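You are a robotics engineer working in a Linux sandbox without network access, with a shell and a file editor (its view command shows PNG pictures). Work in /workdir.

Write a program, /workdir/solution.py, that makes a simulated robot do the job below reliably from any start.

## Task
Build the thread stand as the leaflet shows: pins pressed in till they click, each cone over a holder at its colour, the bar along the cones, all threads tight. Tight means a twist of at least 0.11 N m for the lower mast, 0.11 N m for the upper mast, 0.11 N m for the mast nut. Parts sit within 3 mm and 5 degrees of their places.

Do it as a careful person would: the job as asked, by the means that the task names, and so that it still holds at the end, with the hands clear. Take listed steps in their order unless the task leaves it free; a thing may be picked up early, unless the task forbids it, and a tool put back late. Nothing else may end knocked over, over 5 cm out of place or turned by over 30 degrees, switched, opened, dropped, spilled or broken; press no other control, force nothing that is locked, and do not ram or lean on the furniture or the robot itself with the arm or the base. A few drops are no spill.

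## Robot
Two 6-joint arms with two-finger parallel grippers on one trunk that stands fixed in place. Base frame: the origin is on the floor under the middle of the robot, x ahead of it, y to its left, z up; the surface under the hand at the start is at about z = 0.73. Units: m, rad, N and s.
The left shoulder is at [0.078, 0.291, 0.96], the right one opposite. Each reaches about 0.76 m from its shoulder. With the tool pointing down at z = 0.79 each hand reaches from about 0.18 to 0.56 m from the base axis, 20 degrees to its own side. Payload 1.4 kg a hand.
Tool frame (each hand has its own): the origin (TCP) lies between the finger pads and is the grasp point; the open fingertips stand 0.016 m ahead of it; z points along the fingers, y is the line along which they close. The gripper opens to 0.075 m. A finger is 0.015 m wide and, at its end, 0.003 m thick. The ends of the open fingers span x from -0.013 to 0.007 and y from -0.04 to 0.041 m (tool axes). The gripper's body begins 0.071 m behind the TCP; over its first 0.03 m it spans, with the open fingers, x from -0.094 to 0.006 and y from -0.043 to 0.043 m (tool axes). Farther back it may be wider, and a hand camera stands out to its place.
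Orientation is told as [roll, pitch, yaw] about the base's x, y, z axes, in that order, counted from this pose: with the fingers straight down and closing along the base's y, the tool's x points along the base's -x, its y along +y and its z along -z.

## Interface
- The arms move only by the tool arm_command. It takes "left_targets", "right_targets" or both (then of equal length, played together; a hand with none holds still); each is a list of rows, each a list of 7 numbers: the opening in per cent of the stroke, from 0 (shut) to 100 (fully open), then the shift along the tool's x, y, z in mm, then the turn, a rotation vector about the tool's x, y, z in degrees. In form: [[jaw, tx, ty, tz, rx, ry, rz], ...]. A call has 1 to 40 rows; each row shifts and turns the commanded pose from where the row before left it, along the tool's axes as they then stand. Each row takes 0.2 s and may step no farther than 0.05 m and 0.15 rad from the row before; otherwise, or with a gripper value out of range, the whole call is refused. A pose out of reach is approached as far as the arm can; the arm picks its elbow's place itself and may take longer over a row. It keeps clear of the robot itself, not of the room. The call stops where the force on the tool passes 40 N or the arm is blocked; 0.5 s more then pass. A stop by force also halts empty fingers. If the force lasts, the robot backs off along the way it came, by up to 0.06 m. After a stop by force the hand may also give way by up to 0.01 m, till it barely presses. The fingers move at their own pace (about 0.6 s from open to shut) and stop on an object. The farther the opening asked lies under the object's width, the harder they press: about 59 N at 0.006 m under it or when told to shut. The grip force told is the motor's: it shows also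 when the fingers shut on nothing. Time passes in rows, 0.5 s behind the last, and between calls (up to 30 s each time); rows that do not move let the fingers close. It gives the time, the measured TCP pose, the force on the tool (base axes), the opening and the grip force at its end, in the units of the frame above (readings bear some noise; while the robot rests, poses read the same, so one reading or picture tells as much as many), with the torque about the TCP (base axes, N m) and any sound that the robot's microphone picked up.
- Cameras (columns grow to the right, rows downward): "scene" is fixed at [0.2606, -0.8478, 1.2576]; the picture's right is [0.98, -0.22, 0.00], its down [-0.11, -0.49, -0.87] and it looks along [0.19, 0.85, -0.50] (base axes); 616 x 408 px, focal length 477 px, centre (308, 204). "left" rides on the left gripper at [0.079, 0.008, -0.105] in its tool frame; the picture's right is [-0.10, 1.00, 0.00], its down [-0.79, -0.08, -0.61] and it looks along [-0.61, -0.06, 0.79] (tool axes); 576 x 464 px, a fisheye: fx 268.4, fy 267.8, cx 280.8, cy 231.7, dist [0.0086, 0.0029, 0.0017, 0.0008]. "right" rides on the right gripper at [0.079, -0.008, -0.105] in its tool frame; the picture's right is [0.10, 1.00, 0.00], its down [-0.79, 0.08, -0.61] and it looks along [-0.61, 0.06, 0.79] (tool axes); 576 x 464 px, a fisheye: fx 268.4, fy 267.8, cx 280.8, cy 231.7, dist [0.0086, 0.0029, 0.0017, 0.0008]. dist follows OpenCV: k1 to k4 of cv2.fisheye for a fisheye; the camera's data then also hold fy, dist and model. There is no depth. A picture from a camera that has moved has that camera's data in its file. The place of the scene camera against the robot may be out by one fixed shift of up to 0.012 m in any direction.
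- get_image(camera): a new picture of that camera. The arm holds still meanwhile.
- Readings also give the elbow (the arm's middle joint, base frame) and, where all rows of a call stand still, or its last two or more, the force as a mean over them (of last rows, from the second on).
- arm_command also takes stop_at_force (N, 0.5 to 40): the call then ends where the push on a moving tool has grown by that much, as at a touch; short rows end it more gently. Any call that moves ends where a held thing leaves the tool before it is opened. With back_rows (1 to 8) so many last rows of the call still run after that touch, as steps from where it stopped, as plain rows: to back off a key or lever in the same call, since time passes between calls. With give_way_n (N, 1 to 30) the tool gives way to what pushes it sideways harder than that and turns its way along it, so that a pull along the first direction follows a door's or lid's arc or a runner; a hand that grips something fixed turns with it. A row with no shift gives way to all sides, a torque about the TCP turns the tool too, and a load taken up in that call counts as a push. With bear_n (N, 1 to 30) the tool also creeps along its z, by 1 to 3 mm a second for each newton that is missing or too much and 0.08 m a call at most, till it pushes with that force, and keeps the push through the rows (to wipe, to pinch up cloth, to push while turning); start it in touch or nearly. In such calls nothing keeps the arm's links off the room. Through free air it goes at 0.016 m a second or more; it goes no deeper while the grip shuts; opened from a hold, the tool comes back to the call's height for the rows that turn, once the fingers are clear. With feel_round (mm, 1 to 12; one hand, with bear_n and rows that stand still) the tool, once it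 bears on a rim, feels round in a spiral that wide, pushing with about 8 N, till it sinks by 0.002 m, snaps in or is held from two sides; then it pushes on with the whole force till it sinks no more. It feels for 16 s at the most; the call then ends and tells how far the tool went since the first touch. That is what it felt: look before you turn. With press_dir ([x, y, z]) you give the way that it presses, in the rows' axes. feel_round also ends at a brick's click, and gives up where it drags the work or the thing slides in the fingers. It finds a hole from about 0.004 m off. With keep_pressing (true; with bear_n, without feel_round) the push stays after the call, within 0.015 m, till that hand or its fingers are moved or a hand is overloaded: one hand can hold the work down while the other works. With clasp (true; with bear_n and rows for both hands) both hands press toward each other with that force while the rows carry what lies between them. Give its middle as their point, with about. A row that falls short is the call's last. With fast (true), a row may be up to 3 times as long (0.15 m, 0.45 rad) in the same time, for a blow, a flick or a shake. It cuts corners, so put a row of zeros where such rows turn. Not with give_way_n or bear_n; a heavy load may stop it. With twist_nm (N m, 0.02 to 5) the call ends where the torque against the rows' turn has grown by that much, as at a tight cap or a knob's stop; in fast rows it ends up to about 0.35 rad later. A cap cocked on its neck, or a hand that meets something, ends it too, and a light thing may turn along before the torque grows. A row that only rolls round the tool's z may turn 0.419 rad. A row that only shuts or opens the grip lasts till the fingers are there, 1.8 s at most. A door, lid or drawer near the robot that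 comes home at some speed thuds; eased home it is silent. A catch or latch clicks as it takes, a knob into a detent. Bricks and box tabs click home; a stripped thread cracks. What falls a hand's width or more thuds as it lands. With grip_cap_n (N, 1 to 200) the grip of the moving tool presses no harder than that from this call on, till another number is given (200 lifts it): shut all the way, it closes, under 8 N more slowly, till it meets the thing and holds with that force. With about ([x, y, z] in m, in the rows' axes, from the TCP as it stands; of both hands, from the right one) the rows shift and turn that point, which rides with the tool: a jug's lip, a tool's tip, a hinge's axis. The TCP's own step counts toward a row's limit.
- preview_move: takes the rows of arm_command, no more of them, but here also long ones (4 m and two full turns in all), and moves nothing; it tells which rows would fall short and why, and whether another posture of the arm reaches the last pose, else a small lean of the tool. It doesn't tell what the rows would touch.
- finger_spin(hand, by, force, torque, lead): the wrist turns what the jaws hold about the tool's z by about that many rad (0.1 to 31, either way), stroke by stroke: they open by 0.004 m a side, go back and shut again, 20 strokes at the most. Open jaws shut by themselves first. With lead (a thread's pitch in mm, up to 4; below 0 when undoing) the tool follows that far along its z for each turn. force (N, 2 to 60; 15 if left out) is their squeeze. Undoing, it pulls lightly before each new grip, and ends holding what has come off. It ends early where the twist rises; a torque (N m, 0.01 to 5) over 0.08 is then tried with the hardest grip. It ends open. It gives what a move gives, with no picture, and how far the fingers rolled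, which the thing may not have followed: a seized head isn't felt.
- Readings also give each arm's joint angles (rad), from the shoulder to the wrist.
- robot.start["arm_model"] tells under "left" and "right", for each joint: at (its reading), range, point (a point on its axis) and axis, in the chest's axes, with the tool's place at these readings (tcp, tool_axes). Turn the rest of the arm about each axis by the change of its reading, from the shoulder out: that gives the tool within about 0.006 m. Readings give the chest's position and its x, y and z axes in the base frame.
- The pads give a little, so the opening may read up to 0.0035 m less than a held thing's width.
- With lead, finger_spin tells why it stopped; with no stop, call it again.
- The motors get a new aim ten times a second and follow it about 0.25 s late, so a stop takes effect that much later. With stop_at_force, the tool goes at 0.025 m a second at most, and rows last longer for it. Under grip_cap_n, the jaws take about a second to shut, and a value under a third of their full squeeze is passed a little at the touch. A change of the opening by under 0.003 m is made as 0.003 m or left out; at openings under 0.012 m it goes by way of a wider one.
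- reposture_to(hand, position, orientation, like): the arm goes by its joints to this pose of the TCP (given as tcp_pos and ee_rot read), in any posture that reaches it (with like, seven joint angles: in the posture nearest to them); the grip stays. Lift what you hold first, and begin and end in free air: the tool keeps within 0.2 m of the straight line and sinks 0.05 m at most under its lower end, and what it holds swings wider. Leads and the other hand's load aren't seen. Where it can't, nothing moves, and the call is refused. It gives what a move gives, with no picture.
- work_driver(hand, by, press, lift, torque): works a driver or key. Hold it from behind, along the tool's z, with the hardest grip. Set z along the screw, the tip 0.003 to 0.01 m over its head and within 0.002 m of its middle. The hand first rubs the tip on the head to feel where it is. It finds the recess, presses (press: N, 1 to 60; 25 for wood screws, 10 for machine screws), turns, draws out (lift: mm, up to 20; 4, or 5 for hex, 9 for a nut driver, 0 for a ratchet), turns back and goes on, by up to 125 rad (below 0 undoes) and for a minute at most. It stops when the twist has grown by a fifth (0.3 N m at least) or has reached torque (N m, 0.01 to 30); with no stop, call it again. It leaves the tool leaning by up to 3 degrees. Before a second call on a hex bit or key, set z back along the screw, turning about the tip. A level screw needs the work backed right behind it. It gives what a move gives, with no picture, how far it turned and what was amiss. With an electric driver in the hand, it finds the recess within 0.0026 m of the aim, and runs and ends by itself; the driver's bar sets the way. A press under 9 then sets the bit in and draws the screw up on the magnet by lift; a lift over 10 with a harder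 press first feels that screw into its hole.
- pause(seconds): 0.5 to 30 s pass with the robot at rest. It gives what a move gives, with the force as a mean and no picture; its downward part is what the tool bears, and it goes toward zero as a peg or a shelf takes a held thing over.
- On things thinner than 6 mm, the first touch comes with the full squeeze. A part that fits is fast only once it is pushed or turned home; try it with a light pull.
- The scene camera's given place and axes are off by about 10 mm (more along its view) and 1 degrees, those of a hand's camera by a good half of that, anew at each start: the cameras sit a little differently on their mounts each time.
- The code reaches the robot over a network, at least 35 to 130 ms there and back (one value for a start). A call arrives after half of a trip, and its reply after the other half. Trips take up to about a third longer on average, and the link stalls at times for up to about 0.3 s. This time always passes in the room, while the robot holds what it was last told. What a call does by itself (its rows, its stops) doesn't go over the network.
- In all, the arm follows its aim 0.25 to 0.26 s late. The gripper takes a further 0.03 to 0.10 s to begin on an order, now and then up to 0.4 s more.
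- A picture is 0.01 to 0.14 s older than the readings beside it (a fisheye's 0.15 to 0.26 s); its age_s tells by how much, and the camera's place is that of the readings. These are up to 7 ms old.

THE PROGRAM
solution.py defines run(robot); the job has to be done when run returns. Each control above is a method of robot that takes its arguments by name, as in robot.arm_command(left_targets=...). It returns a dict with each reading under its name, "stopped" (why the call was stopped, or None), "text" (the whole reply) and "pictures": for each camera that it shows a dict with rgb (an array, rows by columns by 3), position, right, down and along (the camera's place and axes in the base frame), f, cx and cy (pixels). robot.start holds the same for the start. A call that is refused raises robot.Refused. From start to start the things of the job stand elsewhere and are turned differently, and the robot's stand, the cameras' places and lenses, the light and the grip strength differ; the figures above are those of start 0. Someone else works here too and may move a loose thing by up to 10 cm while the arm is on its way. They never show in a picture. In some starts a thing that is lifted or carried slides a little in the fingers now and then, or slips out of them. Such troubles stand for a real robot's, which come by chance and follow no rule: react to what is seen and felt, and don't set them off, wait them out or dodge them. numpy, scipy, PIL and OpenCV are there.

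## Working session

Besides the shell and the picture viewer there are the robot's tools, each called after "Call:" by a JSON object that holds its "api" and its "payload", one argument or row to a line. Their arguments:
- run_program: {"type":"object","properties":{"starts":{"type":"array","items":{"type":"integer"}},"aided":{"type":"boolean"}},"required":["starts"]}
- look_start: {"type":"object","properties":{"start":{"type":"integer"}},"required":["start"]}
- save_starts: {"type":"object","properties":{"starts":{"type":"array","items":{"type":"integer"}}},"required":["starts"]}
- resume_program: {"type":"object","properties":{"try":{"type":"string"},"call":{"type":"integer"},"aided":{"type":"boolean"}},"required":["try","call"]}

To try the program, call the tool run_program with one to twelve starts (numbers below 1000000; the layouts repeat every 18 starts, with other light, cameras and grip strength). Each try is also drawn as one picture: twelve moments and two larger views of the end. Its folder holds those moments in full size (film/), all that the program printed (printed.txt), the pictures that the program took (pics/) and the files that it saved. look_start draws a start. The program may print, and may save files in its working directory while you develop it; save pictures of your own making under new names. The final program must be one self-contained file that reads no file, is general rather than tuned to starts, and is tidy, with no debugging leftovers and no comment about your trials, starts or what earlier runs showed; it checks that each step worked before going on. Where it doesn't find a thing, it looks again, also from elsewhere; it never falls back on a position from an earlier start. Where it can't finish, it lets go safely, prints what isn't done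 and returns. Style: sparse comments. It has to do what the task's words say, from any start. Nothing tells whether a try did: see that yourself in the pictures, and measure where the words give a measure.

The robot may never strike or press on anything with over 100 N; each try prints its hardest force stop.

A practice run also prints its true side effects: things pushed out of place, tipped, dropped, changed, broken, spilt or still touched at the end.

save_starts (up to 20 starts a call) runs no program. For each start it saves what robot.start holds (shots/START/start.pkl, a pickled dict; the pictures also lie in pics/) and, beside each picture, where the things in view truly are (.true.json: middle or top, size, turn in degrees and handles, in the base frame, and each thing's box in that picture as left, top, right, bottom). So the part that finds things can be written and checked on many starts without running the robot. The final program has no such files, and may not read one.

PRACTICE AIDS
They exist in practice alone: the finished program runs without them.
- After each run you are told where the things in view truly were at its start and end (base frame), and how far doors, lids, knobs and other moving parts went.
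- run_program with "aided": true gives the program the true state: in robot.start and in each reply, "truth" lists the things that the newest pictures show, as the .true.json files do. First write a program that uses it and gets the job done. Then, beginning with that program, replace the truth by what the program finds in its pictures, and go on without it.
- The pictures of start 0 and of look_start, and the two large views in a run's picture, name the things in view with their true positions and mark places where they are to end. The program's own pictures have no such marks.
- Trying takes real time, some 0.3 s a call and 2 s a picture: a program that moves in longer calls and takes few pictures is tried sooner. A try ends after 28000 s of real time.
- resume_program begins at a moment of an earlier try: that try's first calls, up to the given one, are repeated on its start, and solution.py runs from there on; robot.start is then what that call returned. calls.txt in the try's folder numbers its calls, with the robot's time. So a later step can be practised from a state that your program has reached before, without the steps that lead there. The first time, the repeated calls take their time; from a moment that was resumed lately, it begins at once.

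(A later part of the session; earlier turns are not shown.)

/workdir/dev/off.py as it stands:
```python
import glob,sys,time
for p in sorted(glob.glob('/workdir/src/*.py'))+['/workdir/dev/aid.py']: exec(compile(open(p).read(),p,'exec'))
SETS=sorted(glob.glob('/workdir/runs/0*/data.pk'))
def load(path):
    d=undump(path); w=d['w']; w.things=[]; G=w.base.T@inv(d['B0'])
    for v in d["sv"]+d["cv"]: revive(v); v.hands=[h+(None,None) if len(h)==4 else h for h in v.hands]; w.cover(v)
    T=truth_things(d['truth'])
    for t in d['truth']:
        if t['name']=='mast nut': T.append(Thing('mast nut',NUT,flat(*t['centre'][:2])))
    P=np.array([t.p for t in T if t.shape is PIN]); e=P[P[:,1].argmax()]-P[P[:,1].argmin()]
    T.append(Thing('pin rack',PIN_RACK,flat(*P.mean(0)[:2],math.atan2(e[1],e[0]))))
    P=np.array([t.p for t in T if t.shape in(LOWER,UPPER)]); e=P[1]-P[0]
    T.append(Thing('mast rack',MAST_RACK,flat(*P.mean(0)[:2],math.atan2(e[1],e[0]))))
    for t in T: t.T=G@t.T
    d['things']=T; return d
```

```bash
cd /workdir; grep -n "" src/*.py | awk -F: '{l=$0; sub(/^[^:]*:[^:]*:/,"",l); if (length(l)>120 && l !~ /#dev$/) print $1":"$2":"l}' | sed 's/^src\///'; grep -n "self.low\|\.low" src/*.py dev/dry.py dev/aid.py
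```

```text
35_finding.py:122:        shown = (shown + cv2.morphologyEx(shown, cv2.MORPH_CLOSE, cv2.getStructuringElement(cv2.MORPH_ELLIPSE, (11, 11)))) / 2
35_finding.py:132:        shown = np.minimum(signs(view, paint), np.where(depths[1] < 9, 0.2 if paint == "steel" else 1, 1)).astype(np.float32)
35_finding.py:146:    cells = CELLS[::every, ::every].reshape(-1, 2)[np.argsort(-likely[::every, ::every], axis=None)[:2500 // every ** 2]]
35_finding.py:180:    return tuple(COLOURS[c] for c in min(itertools.permutations(range(4)), key=lambda order: cost[range(4), order].sum()))
40_arm.py:209:            size = 8 * max(norm(moves[:, :3], axis=1).max() / pace, norm(moves[:, 3:], axis=1).max() / min(0.135, 5 * pace))
60_job.py:100:        solids = Solids([t for t in self.things if t is not thing and (t.seat is None or norm((t.p - thing.p)[:2]) > 0.01)])
60_job.py:106:            merit = liking(way) + 0.6 * slope - 2.5 * distance - 0.2 * abs(aside) - 0.2 * abs(way - arm.bearing(thing.p))
60_job.py:119:        """A thing and what moves with it: the base's fast parts, or the rack that a part stands in and its other parts."""
60_job.py:122:        return [thing] + [t for t in self.things if thing.slot and t is not thing and thing.slot[0] in (t.name, t.slot and t.slot[0])]
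60_job.py:241:        self.things = [t for t in self.things if t is self.base or t.seat is not None or t in (self.left.held, self.right.held)]
60_job.py:367:        """Makes sure that the view shows no bare table where a thing should be, unless several overviews said otherwise."""
70_handle.py:119:        room = self.room(arm, [thing, *mates], **{"alone": True, "width": HOLDS[thing.shape].gape, "load": False, **hand})
70_handle.py:150:                        best = Plan(merit + value, arm, thing, grip, flat(*thing.p[:2], heading, thing.p[2]), HOLDS[shape].gape)
70_handle.py:172:        if not -0.0065 < arm.width - HOLDS[thing.shape].across < (0.012 if thing.fallen or thing.shape in (CONE, HOLDER) else 0.003):
70_handle.py:200:        """Fits the held part near a grip; the other hand's view comes with a doubt of its own, which is left out again."""
70_handle.py:231:            for way, pitch in itertools.product((-0.006, 0, 0.008, 0.016, 0.024), (-0.36, -0.24, -0.12, 0, 0.12, 0.24, 0.36)):
70_handle.py:232:                far = self.fit_held(arm, side, twist([0, 0, 0, 0, pitch, 0]) @ grip @ shift(0, 0, -way), 0.003, 0.05, 0.002)
70_handle.py:295:                        and (solids.distance(X) - balls[:, 3]).min() > margin and self.on_table(X[::5], -0.02 - beyond).all():
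72_fallen.py:50:        P = np.array([tf(shift(0, 0, out * s) @ between @ shift(0, 0, -back * s), Y[:, :3]) for s in np.linspace(0, ASIDE, 5)])
72_fallen.py:77:        places = [tool_pose(rng.uniform((0.33, -0.1, 0.88), (0.46, 0.1, 1.02)), -side * rng.uniform(-0.3, 1.7), rng.uniform(0, 1.5))
72_fallen.py:86:                Q = [[room.arm.solve(T @ shift(0, 0, -s), 0.12) for s in (0, ASIDE)] for room, T in zip(rooms, (giving, taking))]
72_fallen.py:87:                if any(q is None for pair in Q for q in pair) or min(room.clearance(q).min() for room, q in zip(rooms, Q)) < 0.03 \
72_fallen.py:104:                memo[hand] = [(merit, g) for g in grips for merit in [self.footing(hand, thing, g) - 0.3 * tilt_of(g)] if merit > -9]
72_fallen.py:125:            merit = plan.merit + self.reach(rooms[plan.arm, plan.gape], raised(plan.T @ inv(plan.grip), 0.003), clear_height(thing.shape))
72_fallen.py:142:        fits = [Fit([view], [thing], thing.T, A @ spread(*[slack] * 3, *[turn] * 3) @ A.T) for slack, turn in ((0.002, 0.03), (0.005, 0.15))]
72_fallen.py:210:        """Stands up what has fallen and takes down what has landed on other things; slender parts wait for their turn."""
75_haul.py:13:            for x, y, yaw in itertools.product(np.arange(0.26, 0.5, 0.015), np.arange(-8, 8) * 0.02, range(70, 111, 10)):
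75_haul.py:15:                if self.on_table(tf(spot.T, BAR.core / 2), -0.005).all() and self.on_table(tf(spot.T, BAR.core), -0.03).all():
75_haul.py:30:        """How far a hand has to lean to get the bar onto the mast of a base at T; over 0.8 it can't pick the bar up so."""
80_build.py:30:            if self.home or self.place[2] < seat.z - 0.008 or force > 16 and np.ptp(heights) < 0.0025 and not self.insist:
80_build.py:174:        p, grip, before = mating.origin + mating.place, arm.grip @ shift(0, 0, -0.002 * (thing.shape is NUT)), self.turned
80_build.py:256:            if not tries_left or not (shape is CONE and norm(off[:2]) > 0.0018 or shape is BAR and abs(off[5]) > 2 * DEG):
80_build.py:276:            fit = max((Fit([view], [bar], T @ flat(0, 0, turn * DEG, 0), cov) for turn in range(-90, 90, 6)), key=lambda f: f.merit)
80_build.py:303:        """Checks that the nut has left the bar along the cones; if not, turns the bar back and tightens the nut again."""
src/20_shapes.py:95:        self.x, self.y, self.low, self.height = length / 2, width / 2, low, high
```

```bash
cd /workdir && ls && ls src dev && wc -l src/*.py solution.py && cat dev/build.py && cat dev/ed.py && cat dev/lint.py
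```

```text
dev
pics
runs
shots
solution.py
src
start0
v
dev:
aid.py
all.pk
bench.py
build.py
crop.py
dry.py
dry2.sh
dry3.sh
e1.py
e10.py
e11.py
e12.py
e13.py
e14.py
e15.py
e16.py
e17.py
e18.py
e19.py
e2.py
e20.py
e21.py
e22.py
e23.py
e24.py
e3.py
e4.py
e5.py
e6.py
e7.py
e8.py
e9.py
ed.py
exp1.py
exp2.py
exp3.py
fall.py
fall2.sh
held.py
kin.py
kin2.py
lagp.py
lay.py
layouts.pk
lg.sh
lib0.py
lint.py
mont.py
off.py
pics.py
rep.py
res.py
res.sh
show.py
src_bak1
stray.py
t1.py
t10.py
t11.py
t12.py
t13.py
t14.py
t15.py
t16.py
t17.py
t18.py
t19.py
t2.py
t20.py
t21.py
t22.py
t23.py
t24.py
t25.py
t26.py
t27.py
t3.py
t30.py
t31.py
t32.py
t33.py
t34.py
t35.py
t36.py
t37.py
t38.py
t39.py
t4.py
t40.py
t41.py
t42.py
t43.py
t44.py
t45.py
t46.py
t47.py
t48.py
t49.py
t5.py
t50.py
t51.py
t6.py
t7.py
t8.py
t9.py
vis.py

src:
10_geometry.py
20_shapes.py
30_vision.py
35_finding.py
40_arm.py
50_plan.py
60_job.py
70_handle.py
72_fallen.py
75_haul.py
80_build.py
   177 src/10_geometry.py
   277 src/20_shapes.py
   224 src/30_vision.py
   180 src/35_finding.py
   307 src/40_arm.py
   102 src/50_plan.py
   374 src/60_job.py
   328 src/70_handle.py
   218 src/72_fallen.py
   148 src/75_haul.py
   404 src/80_build.py
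  2700 solution.py
  5439 total
import sys,glob
parts=sorted(glob.glob('/workdir/src/*.py'))
txt=''.join(open(p).read() for p in parts).rstrip()+'\n'
if len(sys.argv)==1: txt=''.join(l for l in txt.splitlines(True) if not l.rstrip().endswith('#dev'))
for extra in sys.argv[1:]: txt+='\n\n'+open('/workdir/dev/'+extra).read()
open('/workdir/solution.py','w').write(txt); compile(txt,'solution.py','exec')
def sub(path,a,b):
    path='/workdir/'+path; s=open(path).read(); assert s.count(a)>=1,(path,a); open(path,'w').write(s.replace(a,b,1))
def between(path,a,b,new):
    path='/workdir/'+path; s=open(path).read(); i=s.index(a); j=s.index(b,i+1) if b else len(s); open(path,'w').write(s[:i]+new+s[j:])
import ast,builtins,re,collections
src=open('/workdir/solution.py').read(); tree=ast.parse(src)
words=collections.Counter(re.findall(r'[A-Za-z_]\w*',src))
defs=set()
for n in ast.walk(tree):
    if isinstance(n,(ast.FunctionDef,ast.ClassDef)): defs.add(n.name)
    if isinstance(n,ast.Name) and isinstance(n.ctx,ast.Store): defs.add(n.id)
    if isinstance(n,ast.Attribute) and isinstance(n.ctx,ast.Store): defs.add(n.attr)
    if isinstance(n,ast.arg): defs.add(n.arg)
    if isinstance(n,ast.alias): defs.add(n.asname or n.name)
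    if isinstance(n,ast.ExceptHandler) and n.name: defs.add(n.name)
print('once',[d for d in defs if words[d]<2])
print('undefined',{n.id for n in ast.walk(tree) if isinstance(n,ast.Name) and n.id not in defs and not hasattr(builtins,n.id)})
loads={n.attr for n in ast.walk(tree) if isinstance(n,ast.Attribute) and isinstance(n.ctx,ast.Load)}
print('attr never read',{n.attr for n in ast.walk(tree) if isinstance(n,ast.Attribute) and isinstance(n.ctx,ast.Store)}-loads)
G={n.name for n in tree.body if hasattr(n,'name')}|{m.id for n in tree.body if isinstance(n,ast.Assign) for m in ast.walk(n) if isinstance(m,ast.Name)}|{a.asname or a.name for n in tree.body if isinstance(n,(ast.Import,ast.ImportFrom)) for a in n.names}
def funcs(body):
    for n in body:
        if isinstance(n,ast.FunctionDef): yield n
        if isinstance(n,ast.ClassDef): yield from funcs(n.body)
for f in funcs(tree.body):
    st={n.id for n in ast.walk(f) if isinstance(n,ast.Name) and isinstance(n.ctx,ast.Store)}|{a.arg for a in ast.walk(f) if isinstance(a,ast.arg)}|{n.name for n in ast.walk(f) if isinstance(n,(ast.FunctionDef,ast.ExceptHandler)) and n is not f}
    ld={n.id for n in ast.walk(f) if isinstance(n,ast.Name) and isinstance(n.ctx,ast.Load)}
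    if st-ld-{'_','self',None}: print(f.name,'unused',st-ld-{'_','self',None})
    if {x for x in ld-st-G if not hasattr(builtins,x)}: print(f.name,'UNDEF',{x for x in ld-st-G if not hasattr(builtins,x)})
print('blank runs',[src[:m.start()].count('\n')+1 for m in re.finditer(r'\n{4,}',src)])
print('headers',[(src[:m.start()].count('\n')+1) for m in re.finditer(r'(?<!\n\n\n)# -----',src)])
```

```bash
cd /workdir && awk 'length($0)>120 && $0 !~ /#dev$/ {print FILENAME":"FNR": "$0}' src/*.py
```

```text
src/35_finding.py:122:         shown = (shown + cv2.morphologyEx(shown, cv2.MORPH_CLOSE, cv2.getStructuringElement(cv2.MORPH_ELLIPSE, (11, 11)))) / 2
src/35_finding.py:132:         shown = np.minimum(signs(view, paint), np.where(depths[1] < 9, 0.2 if paint == "steel" else 1, 1)).astype(np.float32)
src/35_finding.py:146:     cells = CELLS[::every, ::every].reshape(-1, 2)[np.argsort(-likely[::every, ::every], axis=None)[:2500 // every ** 2]]
src/35_finding.py:180:     return tuple(COLOURS[c] for c in min(itertools.permutations(range(4)), key=lambda order: cost[range(4), order].sum()))
src/40_arm.py:209:             size = 8 * max(norm(moves[:, :3], axis=1).max() / pace, norm(moves[:, 3:], axis=1).max() / min(0.135, 5 * pace))
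src/60_job.py:100:         solids = Solids([t for t in self.things if t is not thing and (t.seat is None or norm((t.p - thing.p)[:2]) > 0.01)])
src/60_job.py:106:             merit = liking(way) + 0.6 * slope - 2.5 * distance - 0.2 * abs(aside) - 0.2 * abs(way - arm.bearing(thing.p))
src/60_job.py:119:         """A thing and what moves with it: the base's fast parts, or the rack that a part stands in and its other parts."""
src/60_job.py:122:         return [thing] + [t for t in self.things if thing.slot and t is not thing and thing.slot[0] in (t.name, t.slot and t.slot[0])]
src/60_job.py:241:         self.things = [t for t in self.things if t is self.base or t.seat is not None or t in (self.left.held, self.right.held)]
src/60_job.py:367:         """Makes sure that the view shows no bare table where a thing should be, unless several overviews said otherwise."""
src/70_handle.py:119:         room = self.room(arm, [thing, *mates], **{"alone": True, "width": HOLDS[thing.shape].gape, "load": False, **hand})
src/70_handle.py:150:                         best = Plan(merit + value, arm, thing, grip, flat(*thing.p[:2], heading, thing.p[2]), HOLDS[shape].gape)
src/70_handle.py:172:         if not -0.0065 < arm.width - HOLDS[thing.shape].across < (0.012 if thing.fallen or thing.shape in (CONE, HOLDER) else 0.003):
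src/70_handle.py:200:         """Fits the held part near a grip; the other hand's view comes with a doubt of its own, which is left out again."""
src/70_handle.py:231:             for way, pitch in itertools.product((-0.006, 0, 0.008, 0.016, 0.024), (-0.36, -0.24, -0.12, 0, 0.12, 0.24, 0.36)):
src/70_handle.py:232:                 far = self.fit_held(arm, side, twist([0, 0, 0, 0, pitch, 0]) @ grip @ shift(0, 0, -way), 0.003, 0.05, 0.002)
src/70_handle.py:295:                         and (solids.distance(X) - balls[:, 3]).min() > margin and self.on_table(X[::5], -0.02 - beyond).all():
src/72_fallen.py:50:         P = np.array([tf(shift(0, 0, out * s) @ between @ shift(0, 0, -back * s), Y[:, :3]) for s in np.linspace(0, ASIDE, 5)])
src/72_fallen.py:77:         places = [tool_pose(rng.uniform((0.33, -0.1, 0.88), (0.46, 0.1, 1.02)), -side * rng.uniform(-0.3, 1.7), rng.uniform(0, 1.5))
src/72_fallen.py:86:                 Q = [[room.arm.solve(T @ shift(0, 0, -s), 0.12) for s in (0, ASIDE)] for room, T in zip(rooms, (giving, taking))]
src/72_fallen.py:87:                 if any(q is None for pair in Q for q in pair) or min(room.clearance(q).min() for room, q in zip(rooms, Q)) < 0.03 \
src/72_fallen.py:104:                 memo[hand] = [(merit, g) for g in grips for merit in [self.footing(hand, thing, g) - 0.3 * tilt_of(g)] if merit > -9]
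src/72_fallen.py:125:             merit = plan.merit + self.reach(rooms[plan.arm, plan.gape], raised(plan.T @ inv(plan.grip), 0.003), clear_height(thing.shape))
src/72_fallen.py:142:         fits = [Fit([view], [thing], thing.T, A @ spread(*[slack] * 3, *[turn] * 3) @ A.T) for slack, turn in ((0.002, 0.03), (0.005, 0.15))]
src/72_fallen.py:210:         """Stands up what has fallen and takes down what has landed on other things; slender parts wait for their turn."""
src/75_haul.py:13:             for x, y, yaw in itertools.product(np.arange(0.26, 0.5, 0.015), np.arange(-8, 8) * 0.02, range(70, 111, 10)):
src/75_haul.py:15:                 if self.on_table(tf(spot.T, BAR.core / 2), -0.005).all() and self.on_table(tf(spot.T, BAR.core), -0.03).all():
src/75_haul.py:30:         """How far a hand has to lean to get the bar onto the mast of a base at T; over 0.8 it can't pick the bar up so."""
src/80_build.py:30:             if self.home or self.place[2] < seat.z - 0.008 or force > 16 and np.ptp(heights) < 0.0025 and not self.insist:
src/80_build.py:174:         p, grip, before = mating.origin + mating.place, arm.grip @ shift(0, 0, -0.002 * (thing.shape is NUT)), self.turned
src/80_build.py:256:             if not tries_left or not (shape is CONE and norm(off[:2]) > 0.0018 or shape is BAR and abs(off[5]) > 2 * DEG):
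src/80_build.py:276:             fit = max((Fit([view], [bar], T @ flat(0, 0, turn * DEG, 0), cov) for turn in range(-90, 90, 6)), key=lambda f: f.merit)
src/80_build.py:303:         """Checks that the nut has left the bar along the cones; if not, turns the bar back and tightens the nut again."""
```

```bash
cd /workdir && cat src/10_geometry.py src/20_shapes.py
```

```text
"""Builds the thread stand: pins, masts, holders, cones, guide bar and nut."""
import contextlib
import itertools
import math
from collections import namedtuple
from functools import lru_cache

import cv2
import numpy as np
from numpy.linalg import norm
from scipy.linalg import block_diag
from scipy.sparse.csgraph import dijkstra
from scipy.spatial.transform import Rotation as Rot

TABLE = 0.73
DOWN = np.diag([-1.0, 1.0, -1.0])
UP = np.array([0.0, 0.0, 1.0])
LEVEL = np.array([1.0, 1.0, 0.0])
DEG = math.pi / 180


class Trouble(Exception):
    """A step did not work."""


class Unreachable(Trouble):
    """No hand gets at a part as things stand."""


class Slip(Trouble):
    """A part has left the hand, and how it lies is not known."""

    def __init__(self, part, how="slipped out of the fingers"):
        super().__init__(f"the {part.name} {how}")
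        self.part = part


# ---------------------------------------------------------------- geometry

def unit(v):
    return np.asarray(v, float) / max(norm(v), 1e-12)


def wrap(angle, period=2 * math.pi):
    return (angle + period / 2) % period - period / 2


def rotv(v):
    return cv2.Rodrigues(np.asarray(v, float))[0]


def pose(R=np.eye(3), p=(0, 0, 0)):
    T = np.eye(4)
    T[:3, :3], T[:3, 3] = R, p
    return T


def shift(x, y, z):
    return pose(p=(x, y, z))


def flat(x, y, yaw=0.0, z=TABLE):
    return pose(rotv([0, 0, yaw]), (x, y, z))


def raised(T, dz):
    return shift(0, 0, dz) @ T


def inv(T):
    return pose(T[:3, :3].T, -T[:3, :3].T @ T[:3, 3])


def tf(T, X):
    return np.asarray(X) @ T[:3, :3].T + T[:3, 3]


def twist(x):
    return pose(rotv(x[3:]), x[:3])


def untwist(T):
    return np.r_[T[:3, 3], Rot.from_matrix(T[:3, :3]).as_rotvec()]


def skew(p):
    return np.array([[0, -p[2], p[1]], [p[2], 0, -p[0]], [-p[1], p[0], 0]])


def adjoint(T):
    R = T[:3, :3]
    return np.block([[R, skew(T[:3, 3]) @ R], [np.zeros((3, 3)), R]])


def yaw_of(T):
    return math.atan2(T[1, 0], T[0, 0])


def lean_of(T):
    return math.acos(np.clip(T[2, 2], -1, 1))


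def spread(*sigmas):
    return np.diag(np.square(sigmas))


def level_spread(T, slack, height, lean, turn):
    """The covariance of a pose that is free mainly along the table, in its own axes."""
    A = np.kron(np.eye(2), T[:3, :3].T)
    return A @ spread(slack, slack, height, lean, lean, turn) @ A.T


def rested(T, like):
    """The pose T at the height and lean of another."""
    turn = yaw_of(T @ inv(like))
    return pose(rotv([0, 0, turn]) @ like[:3, :3], (T[0, 3], T[1, 3], like[2, 3]))


def tool_pose(p, heading, tilt):
    """The fingers point down, lean by tilt towards heading, and close level."""
    return pose(rotv([0, 0, heading]) @ rotv([0, -tilt, 0]) @ DOWN, p)


class Kinematics:
    """One arm's joints as the robot's model gives them."""

    def __init__(self, model, chest):
        pick = [0, 1, 3, 4, 5, 6]
        self.q0, self.limit = np.array(model["at"])[pick], np.array(model["range"])[pick]
        self.point = np.array(model["point"])[pick] + chest
        self.axis = np.array([unit(a) for a in np.array(model["axis"])[pick]])
        self.skews = np.array([skew(a) for a in self.axis])
        self.tool = pose(Rot.from_matrix(np.array(model["tool_axes"]).T).as_matrix(), model["tcp"] + chest)
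        self.ref = np.array([0, 0, 1, 1, 1, 0]) * math.pi / 2
        T, P, A = self.chain(self.ref)
        self.foot = P[0]
        self.shoulder = np.array([P[1, 0] - P[0, 0], P[1, 2]])
        self.upper, self.fore = (P[2] - P[1])[[0, 2]], (P[3] - P[2])[[0, 2]]
        self.drop = P[3, 2] - P[4, 2]
        self.wrist = tf(inv(T), [P[5, 0], P[5, 1], P[4, 2]])
        self.sign = np.sign([A[0, 2], A[1, 1], A[2, 1], A[3, 1], A[4, 0], -A[5, 2]])

    def chain(self, q):
        """Tool pose, joint points and joint axes, for one posture or many."""
        angle = (np.asarray(q) - self.q0)[..., None, None]
        R = np.eye(3) + np.sin(angle) * self.skews + (1 - np.cos(angle)) * (self.skews @ self.skews)
        links = np.zeros(R.shape[:-2] + (4, 4))
        links[..., :3, :3], links[..., 3, 3] = R, 1
        links[..., :3, 3] = self.point - (R @ self.point[..., None])[..., 0]
        for j in range(1, 6):
            links[..., j, :, :] = links[..., j - 1, :, :] @ links[..., j, :, :]
        R = links[..., :3, :3]
        points = (R @ self.point[..., None])[..., 0] + links[..., :3, 3]
        return links[..., 5, :, :] @ self.tool, points, (R @ self.axis[..., None])[..., 0]

    def fk(self, q):
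        return self.chain(q)[0]

    def ik(self, T, margin=0.0):
        w = tf(T, self.wrist)
        az = math.atan2(w[1] - self.foot[1], w[0] - self.foot[0])
        R = rotv([0, 0, -az]) @ T[:3, :3]
        pitch = math.atan2(-R[0, 2], -R[2, 2])
        R = rotv([0, -pitch, 0]) @ R
        side, roll = math.atan2(R[1, 2], -R[2, 2]), math.atan2(R[0, 1], -R[0, 0])
        span = np.array([math.hypot(*(w - self.foot)[:2]) + self.drop * math.sin(pitch),
                         w[2] + self.drop * math.cos(pitch)]) - self.shoulder
        a, b, c = math.hypot(*self.upper), math.hypot(*self.fore), math.hypot(*span)
        if not 0.1 < c < (a + b) * math.cos(2 * margin):
            return None
        lean = math.atan2(*span)
        up = lean - math.acos((a * a + c * c - b * b) / (2 * a * c)) - math.atan2(*self.upper)
        fore = lean + math.acos((b * b + c * c - a * a) / (2 * b * c)) - math.atan2(*self.fore)
        q = self.ref + self.sign * [az, up, fore - up, pitch - fore, side, roll]
        return q if np.all((q > self.limit[:, 0] + margin) & (q < self.limit[:, 1] - margin)) else None


# ---------------------------------------------------------------- the parts
# An edge sample is a row: point, tangent, and the colour step from the right to the left of the tangent
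# as a camera sees it (zero where it may be any step).

DARK, LIGHT, ANY = (-1, -1, -1), (1, 1, 1), (0, 0, 0)
COLOURS = ("brown", "blue", "black", "red")
LABEL_STEP = {"brown": (0.1, -0.5, -0.8), "blue": (-0.7, -0.1, 0.7), "black": DARK, "red": (0.3, -0.7, -0.65)}
PLATE, BOSS, MAST_JOINT, MAST_TOP, AXIS_Y = 0.019, 0.027, 0.137, 0.227, 0.007
STATIONS = (-0.145, -0.065, 0.065, 0.145)


def line(a, b, pitch, step=ANY):
    a, b = np.array(a, float), np.array(b, float)
    n = max(2, int(norm(b - a) / pitch))
    return np.c_[a + (np.arange(n)[:, None] + 0.5) / n * (b - a), np.tile(np.r_[unit(b - a), step], (n, 1))]


def ring(centre, r, n, step=ANY):
    a = (np.arange(n) + 0.5) * 2 * math.pi / n
    out = np.c_[np.cos(a), np.sin(a), 0 * a]
    return np.c_[centre + r * out, np.cross(UP, out), np.tile(step, (n, 1))]


def corners(x0, x1, y0, y1, z):
    return np.array([(x0, y0, z), (x1, y0, z), (x1, y1, z), (x0, y1, z)])


def stance(shape, pitch):
    """A part's pose on the ground with its middle over the origin and its top tipped forward by pitch."""
    R = rotv([0, pitch, 0])
    return pose(R, -R @ shape.middle * LEVEL - (shape.skin @ R.T)[:, 2].min() * UP)


class Lathe:
    """A turned part, given by its outline as (radius, height) in mm, and the bores in its foot and its top."""

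    def __init__(self, outline, step=ANY, bores=(0, 0), rims=()):
        self.outline, self.step, self.bores, self.rims = np.array(outline) / 1000, step, np.array(bores) / 1000, rims
        self.radius, self.height = self.outline.max(0)
        self.size = max(self.radius, self.height / 2)
        spans = [(a, b) for a, b in zip(self.outline, self.outline[1:]) if b[1] - a[1] > 0.002]
        self.solids, self.slices, balls = [], [], []
        for a, b in spans:
            cuts = np.linspace(a, b, int((b[1] - a[1]) / 0.03) + 2)
            for lo, hi in zip(cuts, cuts[1:]):
                self.solids.append((0, 0, 0, 0, max(lo[0], hi[0]), lo[1], hi[1]))
                self.slices.append(np.vstack([ring((0, 0, z), r, 12)[:, :3] for r, z in (lo, hi)]))
            for r, z in np.linspace(a, b, int((b[1] - a[1]) / 0.012) + 2):
                rim = ring((0, 0, z), r - 0.004, 8)[:, :3] if r > 0.005 else [(0, 0, z)]
                balls += [(*p[:2], np.clip(z, 0.004, self.height - 0.004), 0.004) for p in rim]
        self.balls, self.core = np.array(balls), np.outer([0.3, 0.45, 0.6], self.height * UP)
        z = np.unique(np.r_[self.outline[:, 1], np.arange(0, self.height, 0.012)])
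        self.skin = np.vstack([np.c_[side * self.radius_at(z), 0 * z, z] for side in (1, -1)])
        z = np.linspace(0.07, 0.93, 7) * self.height
        r = self.radius_at(z)
        self.middle = np.average(z, weights=r * r) * UP
        self.inner = np.vstack([np.c_[0 * z, side * np.maximum(r - 0.004, 0), z] for side in (-0.8, 0, 0.8)])
        self.outer = np.vstack([*(np.c_[0 * z, side * (r + 0.008), z] for side in (1, -1)),
                                np.outer([-0.01, self.height + 0.01] * 2, UP)])
        self.pitches = [[0.0], np.arange(57, 124, 3) * DEG] + [[math.pi]] * int(self.height < 2 * self.radius)

    def radius_at(self, z):
        return np.interp(z, self.outline[:, 1], self.outline[:, 0])

    def hides(self, X, eye):
        along = np.geomspace(0.0015, 0.12, 20)[:, None, None]
        P = X + along * (eye - X) / norm(eye - X, axis=1, keepdims=True)
        r = np.interp(P[..., 2], self.outline[:, 1], self.outline[:, 0], left=0, right=0)
        return (np.hypot(P[..., 0], P[..., 1]) < r - 0.0002).any(0)

    def edges(self, eye):
        rho, phi = math.hypot(eye[0], eye[1]), math.atan2(eye[1], eye[0])
        found = []
        for (r0, z0), (r1, z1) in zip(self.outline, self.outline[1:]):
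            if z1 - z0 < 0.004:
                continue
            c = (r0 + (r1 - r0) / (z1 - z0) * (eye[2] - z0)) / max(rho, 1e-6)
            for side in (1, -1) if abs(c) < 0.98 else ():
                a = phi + side * math.acos(c)
                ends = [(r * math.cos(a), r * math.sin(a), z) for r, z in ((r0, z0), (r1, z1))]
                found.append(line(*ends[::side], 0.003, self.step))
        for r, z in np.array(self.rims).reshape(-1, 2) / 1000:
            found.append(ring((0, 0, z), r, int(np.clip(r * 2000, 12, 36))))
        for r, z, side in zip(self.bores, (0, self.height), (-1, 1)):
            if r and side * (eye[2] - z) > 0.1 * rho:
                found.append(ring((0, 0, z), r, 16, side * np.array(DARK)))
        E = np.vstack(found)
        return E[~self.hides(E[:, :3], eye)]


class Block:
    """A box that stands on its frame's origin."""

    def __init__(self, length, width, low, high):
        self.x, self.y, self.low, self.height = length / 2, width / 2, low, high
        self.radius = self.size = math.hypot(self.x, self.y)
        self.solids = [(0, 0, self.x, self.y, 0, 0, high)]
        cuts = np.linspace(-self.x, self.x, int(length / 0.04) + 2)
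        self.slices = [np.vstack([corners(a, b, -self.y, self.y, z) for z in (low, high)])
                       for a, b in zip(cuts, cuts[1:])]
        r, self.core = high / 2, np.array([(share * self.x, 0, 0.7 * high) for share in (-0.7, -0.1, 0.1, 0.7)])
        self.balls = np.array([(x, y, r, r) for x in np.linspace(r - self.x, self.x - r, int(length / 0.015))
                               for y in (r - self.y, self.y - r)])

    def sides(self, eye):
        """The four top edges, and whether the side face under each is in view."""
        top = corners(-self.x, self.x, -self.y, self.y, self.height)
        seen = (eye[1] < -self.y, eye[0] > self.x, eye[1] > self.y, eye[0] < -self.x)
        return zip(top, np.roll(top, -1, 0), seen)


class Tinted(Block):
    """A yellow or wooden block, with holes along its top."""

    def __init__(self, length, width, height, holes=()):
        super().__init__(length, width, 0, height)
        self.holes, self.middle, self.pitches = holes, height / 2 * UP, [np.arange(-30, 31, 2) * DEG]
        self.skin = np.outer(np.linspace(-self.x, self.x, 28), (1, 0, 0))
        self.inner = self.skin[1::2] + self.middle
        self.outer = np.vstack([*(self.inner + (0, side * (self.y + 0.009), 0) for side in (1, -1)),
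                                np.outer((-1, 1) * 3, (self.x + 0.012, 0, 0)) + self.middle])

    def edges(self, eye):
        step, found = (0.5, 0.2, -0.8), []
        for a, b, seen in self.sides(eye):
            if eye[2] > self.height:
                found.append(line(a, b, 0.006, LIGHT if seen else step))
            elif seen:
                found.append(line(b, a, 0.006, step))
            if seen:
                found.append(line(a * (1, 1, 0), b * (1, 1, 0), 0.006, step))
        if eye[2] > self.height + 0.02:
            found += [ring((x, 0, self.height), r, 10, DARK) for x, r in self.holes]
        return np.vstack(found)


class Base(Block):
    def __init__(self):
        super().__init__(0.39, 0.11, 0.004, PLATE)
        self.solids += [(0, AXIS_Y, 0, 0, 0.013, 0, BOSS), (0, AXIS_Y, 0, 0, 0.004, 0, BOSS + 0.012)]
        self.order, self.filled = None, set()

    def edges(self, eye):
        found = [line(a, b, 0.007, LIGHT if seen else DARK) for a, b, seen in self.sides(eye)]
        for k, x in enumerate(STATIONS):
            if k not in self.filled:
                found.append(ring((x, AXIS_Y, PLATE), 0.004, 12, DARK))
            label = corners(x - 0.025, x + 0.025, -0.051, -0.033, PLATE)
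            step = LABEL_STEP[self.order[k]] if self.order else ANY
            found += [line(a, b, 0.004, step) for a, b in zip(label, np.roll(label, -1, 0))]
        return np.vstack(found)


PIN = Lathe([(3.2, 0), (3.9, 0.8), (3.9, 79.2), (3.2, 80)], rims=[(3.6, 0.4), (3.6, 79.6)])
LOWER = Lathe([(8.6, 0), (8.6, 110), (4, 110.1), (4, 122)], bores=(4.2, 0),
              rims=[(8.6, 0), (8.4, 110), (3.7, 122)])
UPPER = Lathe([(8.6, 0), (8.6, 90), (4, 90.1), (4, 116)], bores=(4.2, 0),
              rims=[(8.6, 0), (8.4, 90), (3.7, 116)])
HOLDER = Lathe([(22, 0), (21.5, 8), (15.5, 37)], LIGHT, bores=(4.6, 4.6), rims=[(22, 0), (15.5, 37)])
CONE = Lathe([(26, 0), (26, 8), (28.8, 9), (20.5, 93), (12.7, 99), (12, 110)], bores=(0, 9.5),
             rims=[(26, 0), (28.8, 9), (20.5, 93), (12.7, 99), (12, 110)])
NUT = Lathe([(13.7, 0), (13.7, 22)], DARK, bores=(4, 0), rims=[(13.7, 0), (13.5, 22)])
BAR = Tinted(0.316, 0.018, 0.012, [(0, 0.0045)] + [(x, 0.0028) for x in STATIONS])
EDGEWISE = Tinted(0.316, 0.012, 0.018)
PIN_RACK = Tinted(0.18, 0.044, 0.028)
MAST_RACK = Tinted(0.11, 0.05, 0.014)

FAST = (PIN, LOWER, UPPER)
THREADED = {LOWER: 0.004, UPPER: 0.004, NUT: 0.008}
PITCH, TWIST = 0.00125, 0.28

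# How a part is held: the grasp's height and its way back from the middle, the opening to come with, the width held.
Hold = namedtuple("Hold", "height back gape across")
HOLDS = {PIN: Hold(0.056, 0, 0.026, 0.008), LOWER: Hold(0.082, 0, 0.04, 0.018), UPPER: Hold(0.064, 0, 0.04, 0.018),
         HOLDER: Hold(0.022, 0, 0.066, 0.041), CONE: Hold(0.074, 0, 0.074, 0.047), NUT: Hold(0.0185, 0, 0.05, 0.028),
         BAR: Hold(0.0195, 0.04, 0.042, 0.018), EDGEWISE: Hold(0.024, 0.02, 0.03, 0.012)}

# Where parts go, in the leaflet's order: the foot's place in the base's frame, the height at which the part
# meets its mate, and the play there.
Seat = namedtuple("Seat", "x z entry play")
SEATS = {PIN: [Seat(x, PLATE - 0.012, PLATE, 0.0016) for x in STATIONS],
         LOWER: [Seat(0, BOSS, BOSS + 0.012, 0.0022)],
         UPPER: [Seat(0, MAST_JOINT, MAST_JOINT + 0.012, 0.0022)],
         HOLDER: [Seat(x, PLATE, PLATE + 0.068, 0.0018) for x in STATIONS],
         CONE: [Seat(x, PLATE, PLATE + 0.068, 0.006) for x in STATIONS],
         BAR: [Seat(0, MAST_TOP, MAST_TOP + 0.026, 0.0014)],
         NUT: [Seat(0, MAST_TOP + 0.012, MAST_TOP + 0.026, 0.0022)]}

# What is on the table: name, shape, paint, number.
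Kind = namedtuple("Kind", "name shape paint count")
KINDS = {kind.name: kind for kind in [
    *(Kind(f"{colour} thread cone", CONE, colour, 1) for colour in COLOURS),
    Kind("thread guide bar", BAR, "yellow", 1), Kind("pin block", PIN_RACK, "wood", 1),
    Kind("peg board", MAST_RACK, "wood", 1), Kind("lower mast", LOWER, "dark", 1),
    Kind("upper mast", UPPER, "steel", 1), Kind("spool pin", PIN, "steel", 4),
    Kind("cone holder", HOLDER, "cream", 4), Kind("mast nut", NUT, "dark", 1)]}
MAST_SLOTS = ("peg board", (-0.03, 0.03), 0.016)
SLOTS = {PIN: ("pin block", (-0.066, -0.022, 0.022, 0.066), 0.006), LOWER: MAST_SLOTS, UPPER: MAST_SLOTS}


class Thing:
    """Something at the pose T; seat is its pose in the base's frame once it is part of the stand."""

    def __init__(self, name, shape, T, seat=None):
        self.name, self.shape, self.T, self.seat, self.slot = name, shape, T, seat, None
        self.fallen, self.under = lean_of(T) > 0.05 or shape is EDGEWISE, []
        self.relayed = shape in FAST  # if need be it goes to its seat from hand to hand, not by way of the table

    @property
    def p(self):
        return self.T[:3, 3]

    @property
    def middle(self):
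        return tf(self.T, self.shape.middle)

    def reversed(self, way):
        """The part end for end in its place, shifted by way along itself."""
        other = Thing(self.name, self.shape, self.T @ pose(DOWN, (self.shape.height + way) * UP))
        other.under = self.under
        return other

    def doubt(self, slack, height, lean, turn):
        """The covariance of its pose if it may have shifted on the table; how a fallen part lies is less sure."""
        if not self.fallen:
            return level_spread(self.T, slack, height, lean, turn)
        A = adjoint(shift(*self.shape.middle))
        return A @ level_spread(self.T, slack, 2 * height, 10 * lean, min(slack / self.shape.size, 0.2)) @ A.T


def attitude(thing):
    """The heading towards which a part is tipped, and by how much."""
    if isinstance(thing.shape, Lathe):
        return math.atan2(thing.T[1, 2], thing.T[0, 2]), lean_of(thing.T)
    return yaw_of(thing.T), -math.asin(thing.T[2, 0])


class Solids:
    """Distances from points to a set of things."""

    def __init__(self, things):
        rows = [(inv(t.T), s) for t in things for s in t.shape.solids]
        self.frames = np.array([T[:3] for T, _ in rows])
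        self.size = np.array([s for _, s in rows], float)

    def distance(self, X):
        P = (X @ self.frames[:, :, :3].reshape(-1, 3).T).reshape(X.shape[:-1] + (-1, 3)) + self.frames[:, :, 3]
        cx, cy, hx, hy, r, z0, z1 = self.size.T
        dx, dy = np.abs(P[..., 0] - cx) - hx, np.abs(P[..., 1] - cy) - hy
        side = np.hypot(np.maximum(dx, 0), np.maximum(dy, 0)) + np.minimum(np.maximum(dx, dy), 0) - r
        cap = np.maximum(z0 - P[..., 2], P[..., 2] - z1)
        return (np.hypot(np.maximum(side, 0), np.maximum(cap, 0)) + np.minimum(np.maximum(side, cap), 0)).min(-1)


# The finger in slices from its tip back: z, front x, back x, thickness.
FINGER = np.array([(16, 7, 2, 2.5), (8, 7, -7, 4.5), (0, 7, -13, 6), (-10, 7, -20, 8), (-25, 7, -33, 14),
                   (-40, 7, -52, 21), (-52, 7, -94, 25), (-71, 7, -94, 25)]) / 1000


def finger_slices(width):
    cuts = [[corners(back, front, side * width / 2, side * (width / 2 + thick), z)
             for z, front, back, thick in FINGER] for side in (1, -1)]
    body = [np.vstack([corners(-0.094, 0.008, y, y + 0.03, z) for z in (-0.062, -0.13)])
            for y in (-0.06, -0.03, 0, 0.03)]
    return [np.vstack(pair) for side in cuts for pair in zip(side, side[1:])] + body


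def hand_balls(width, camera):
    fingers = [(3, 13.5, 2.5), (3, 7, 3), (-4, 6, 3), (3, -2, 4), (-9, -3, 4), (1, -14, 5), (-16, -14, 5),
               (-1, -28, 8), (-26, -28, 8), (-5, -45, 12), (-27, -45, 12), (-50, -49, 12),
               (-6, -63, 13), (-32, -63, 13), (-57, -63, 13), (-82, -63, 13)]
    balls = [(x, side * (width * 500 + r), z, r) for x, z, r in fingers for side in (1, -1)]
    balls += [(x, y, -87, 17) for x in (-9, -44, -79) for y in (-30, 0, 30)]
    balls += [(-44, 0, -125, 42), (-44, 0, -165, 45), (20, 0, -122, 12), (50, 0, -118, 12)]
    return np.vstack([np.array(balls) / 1000, np.r_[tf(camera, (0, 0, -0.01)), 0.022]])
```

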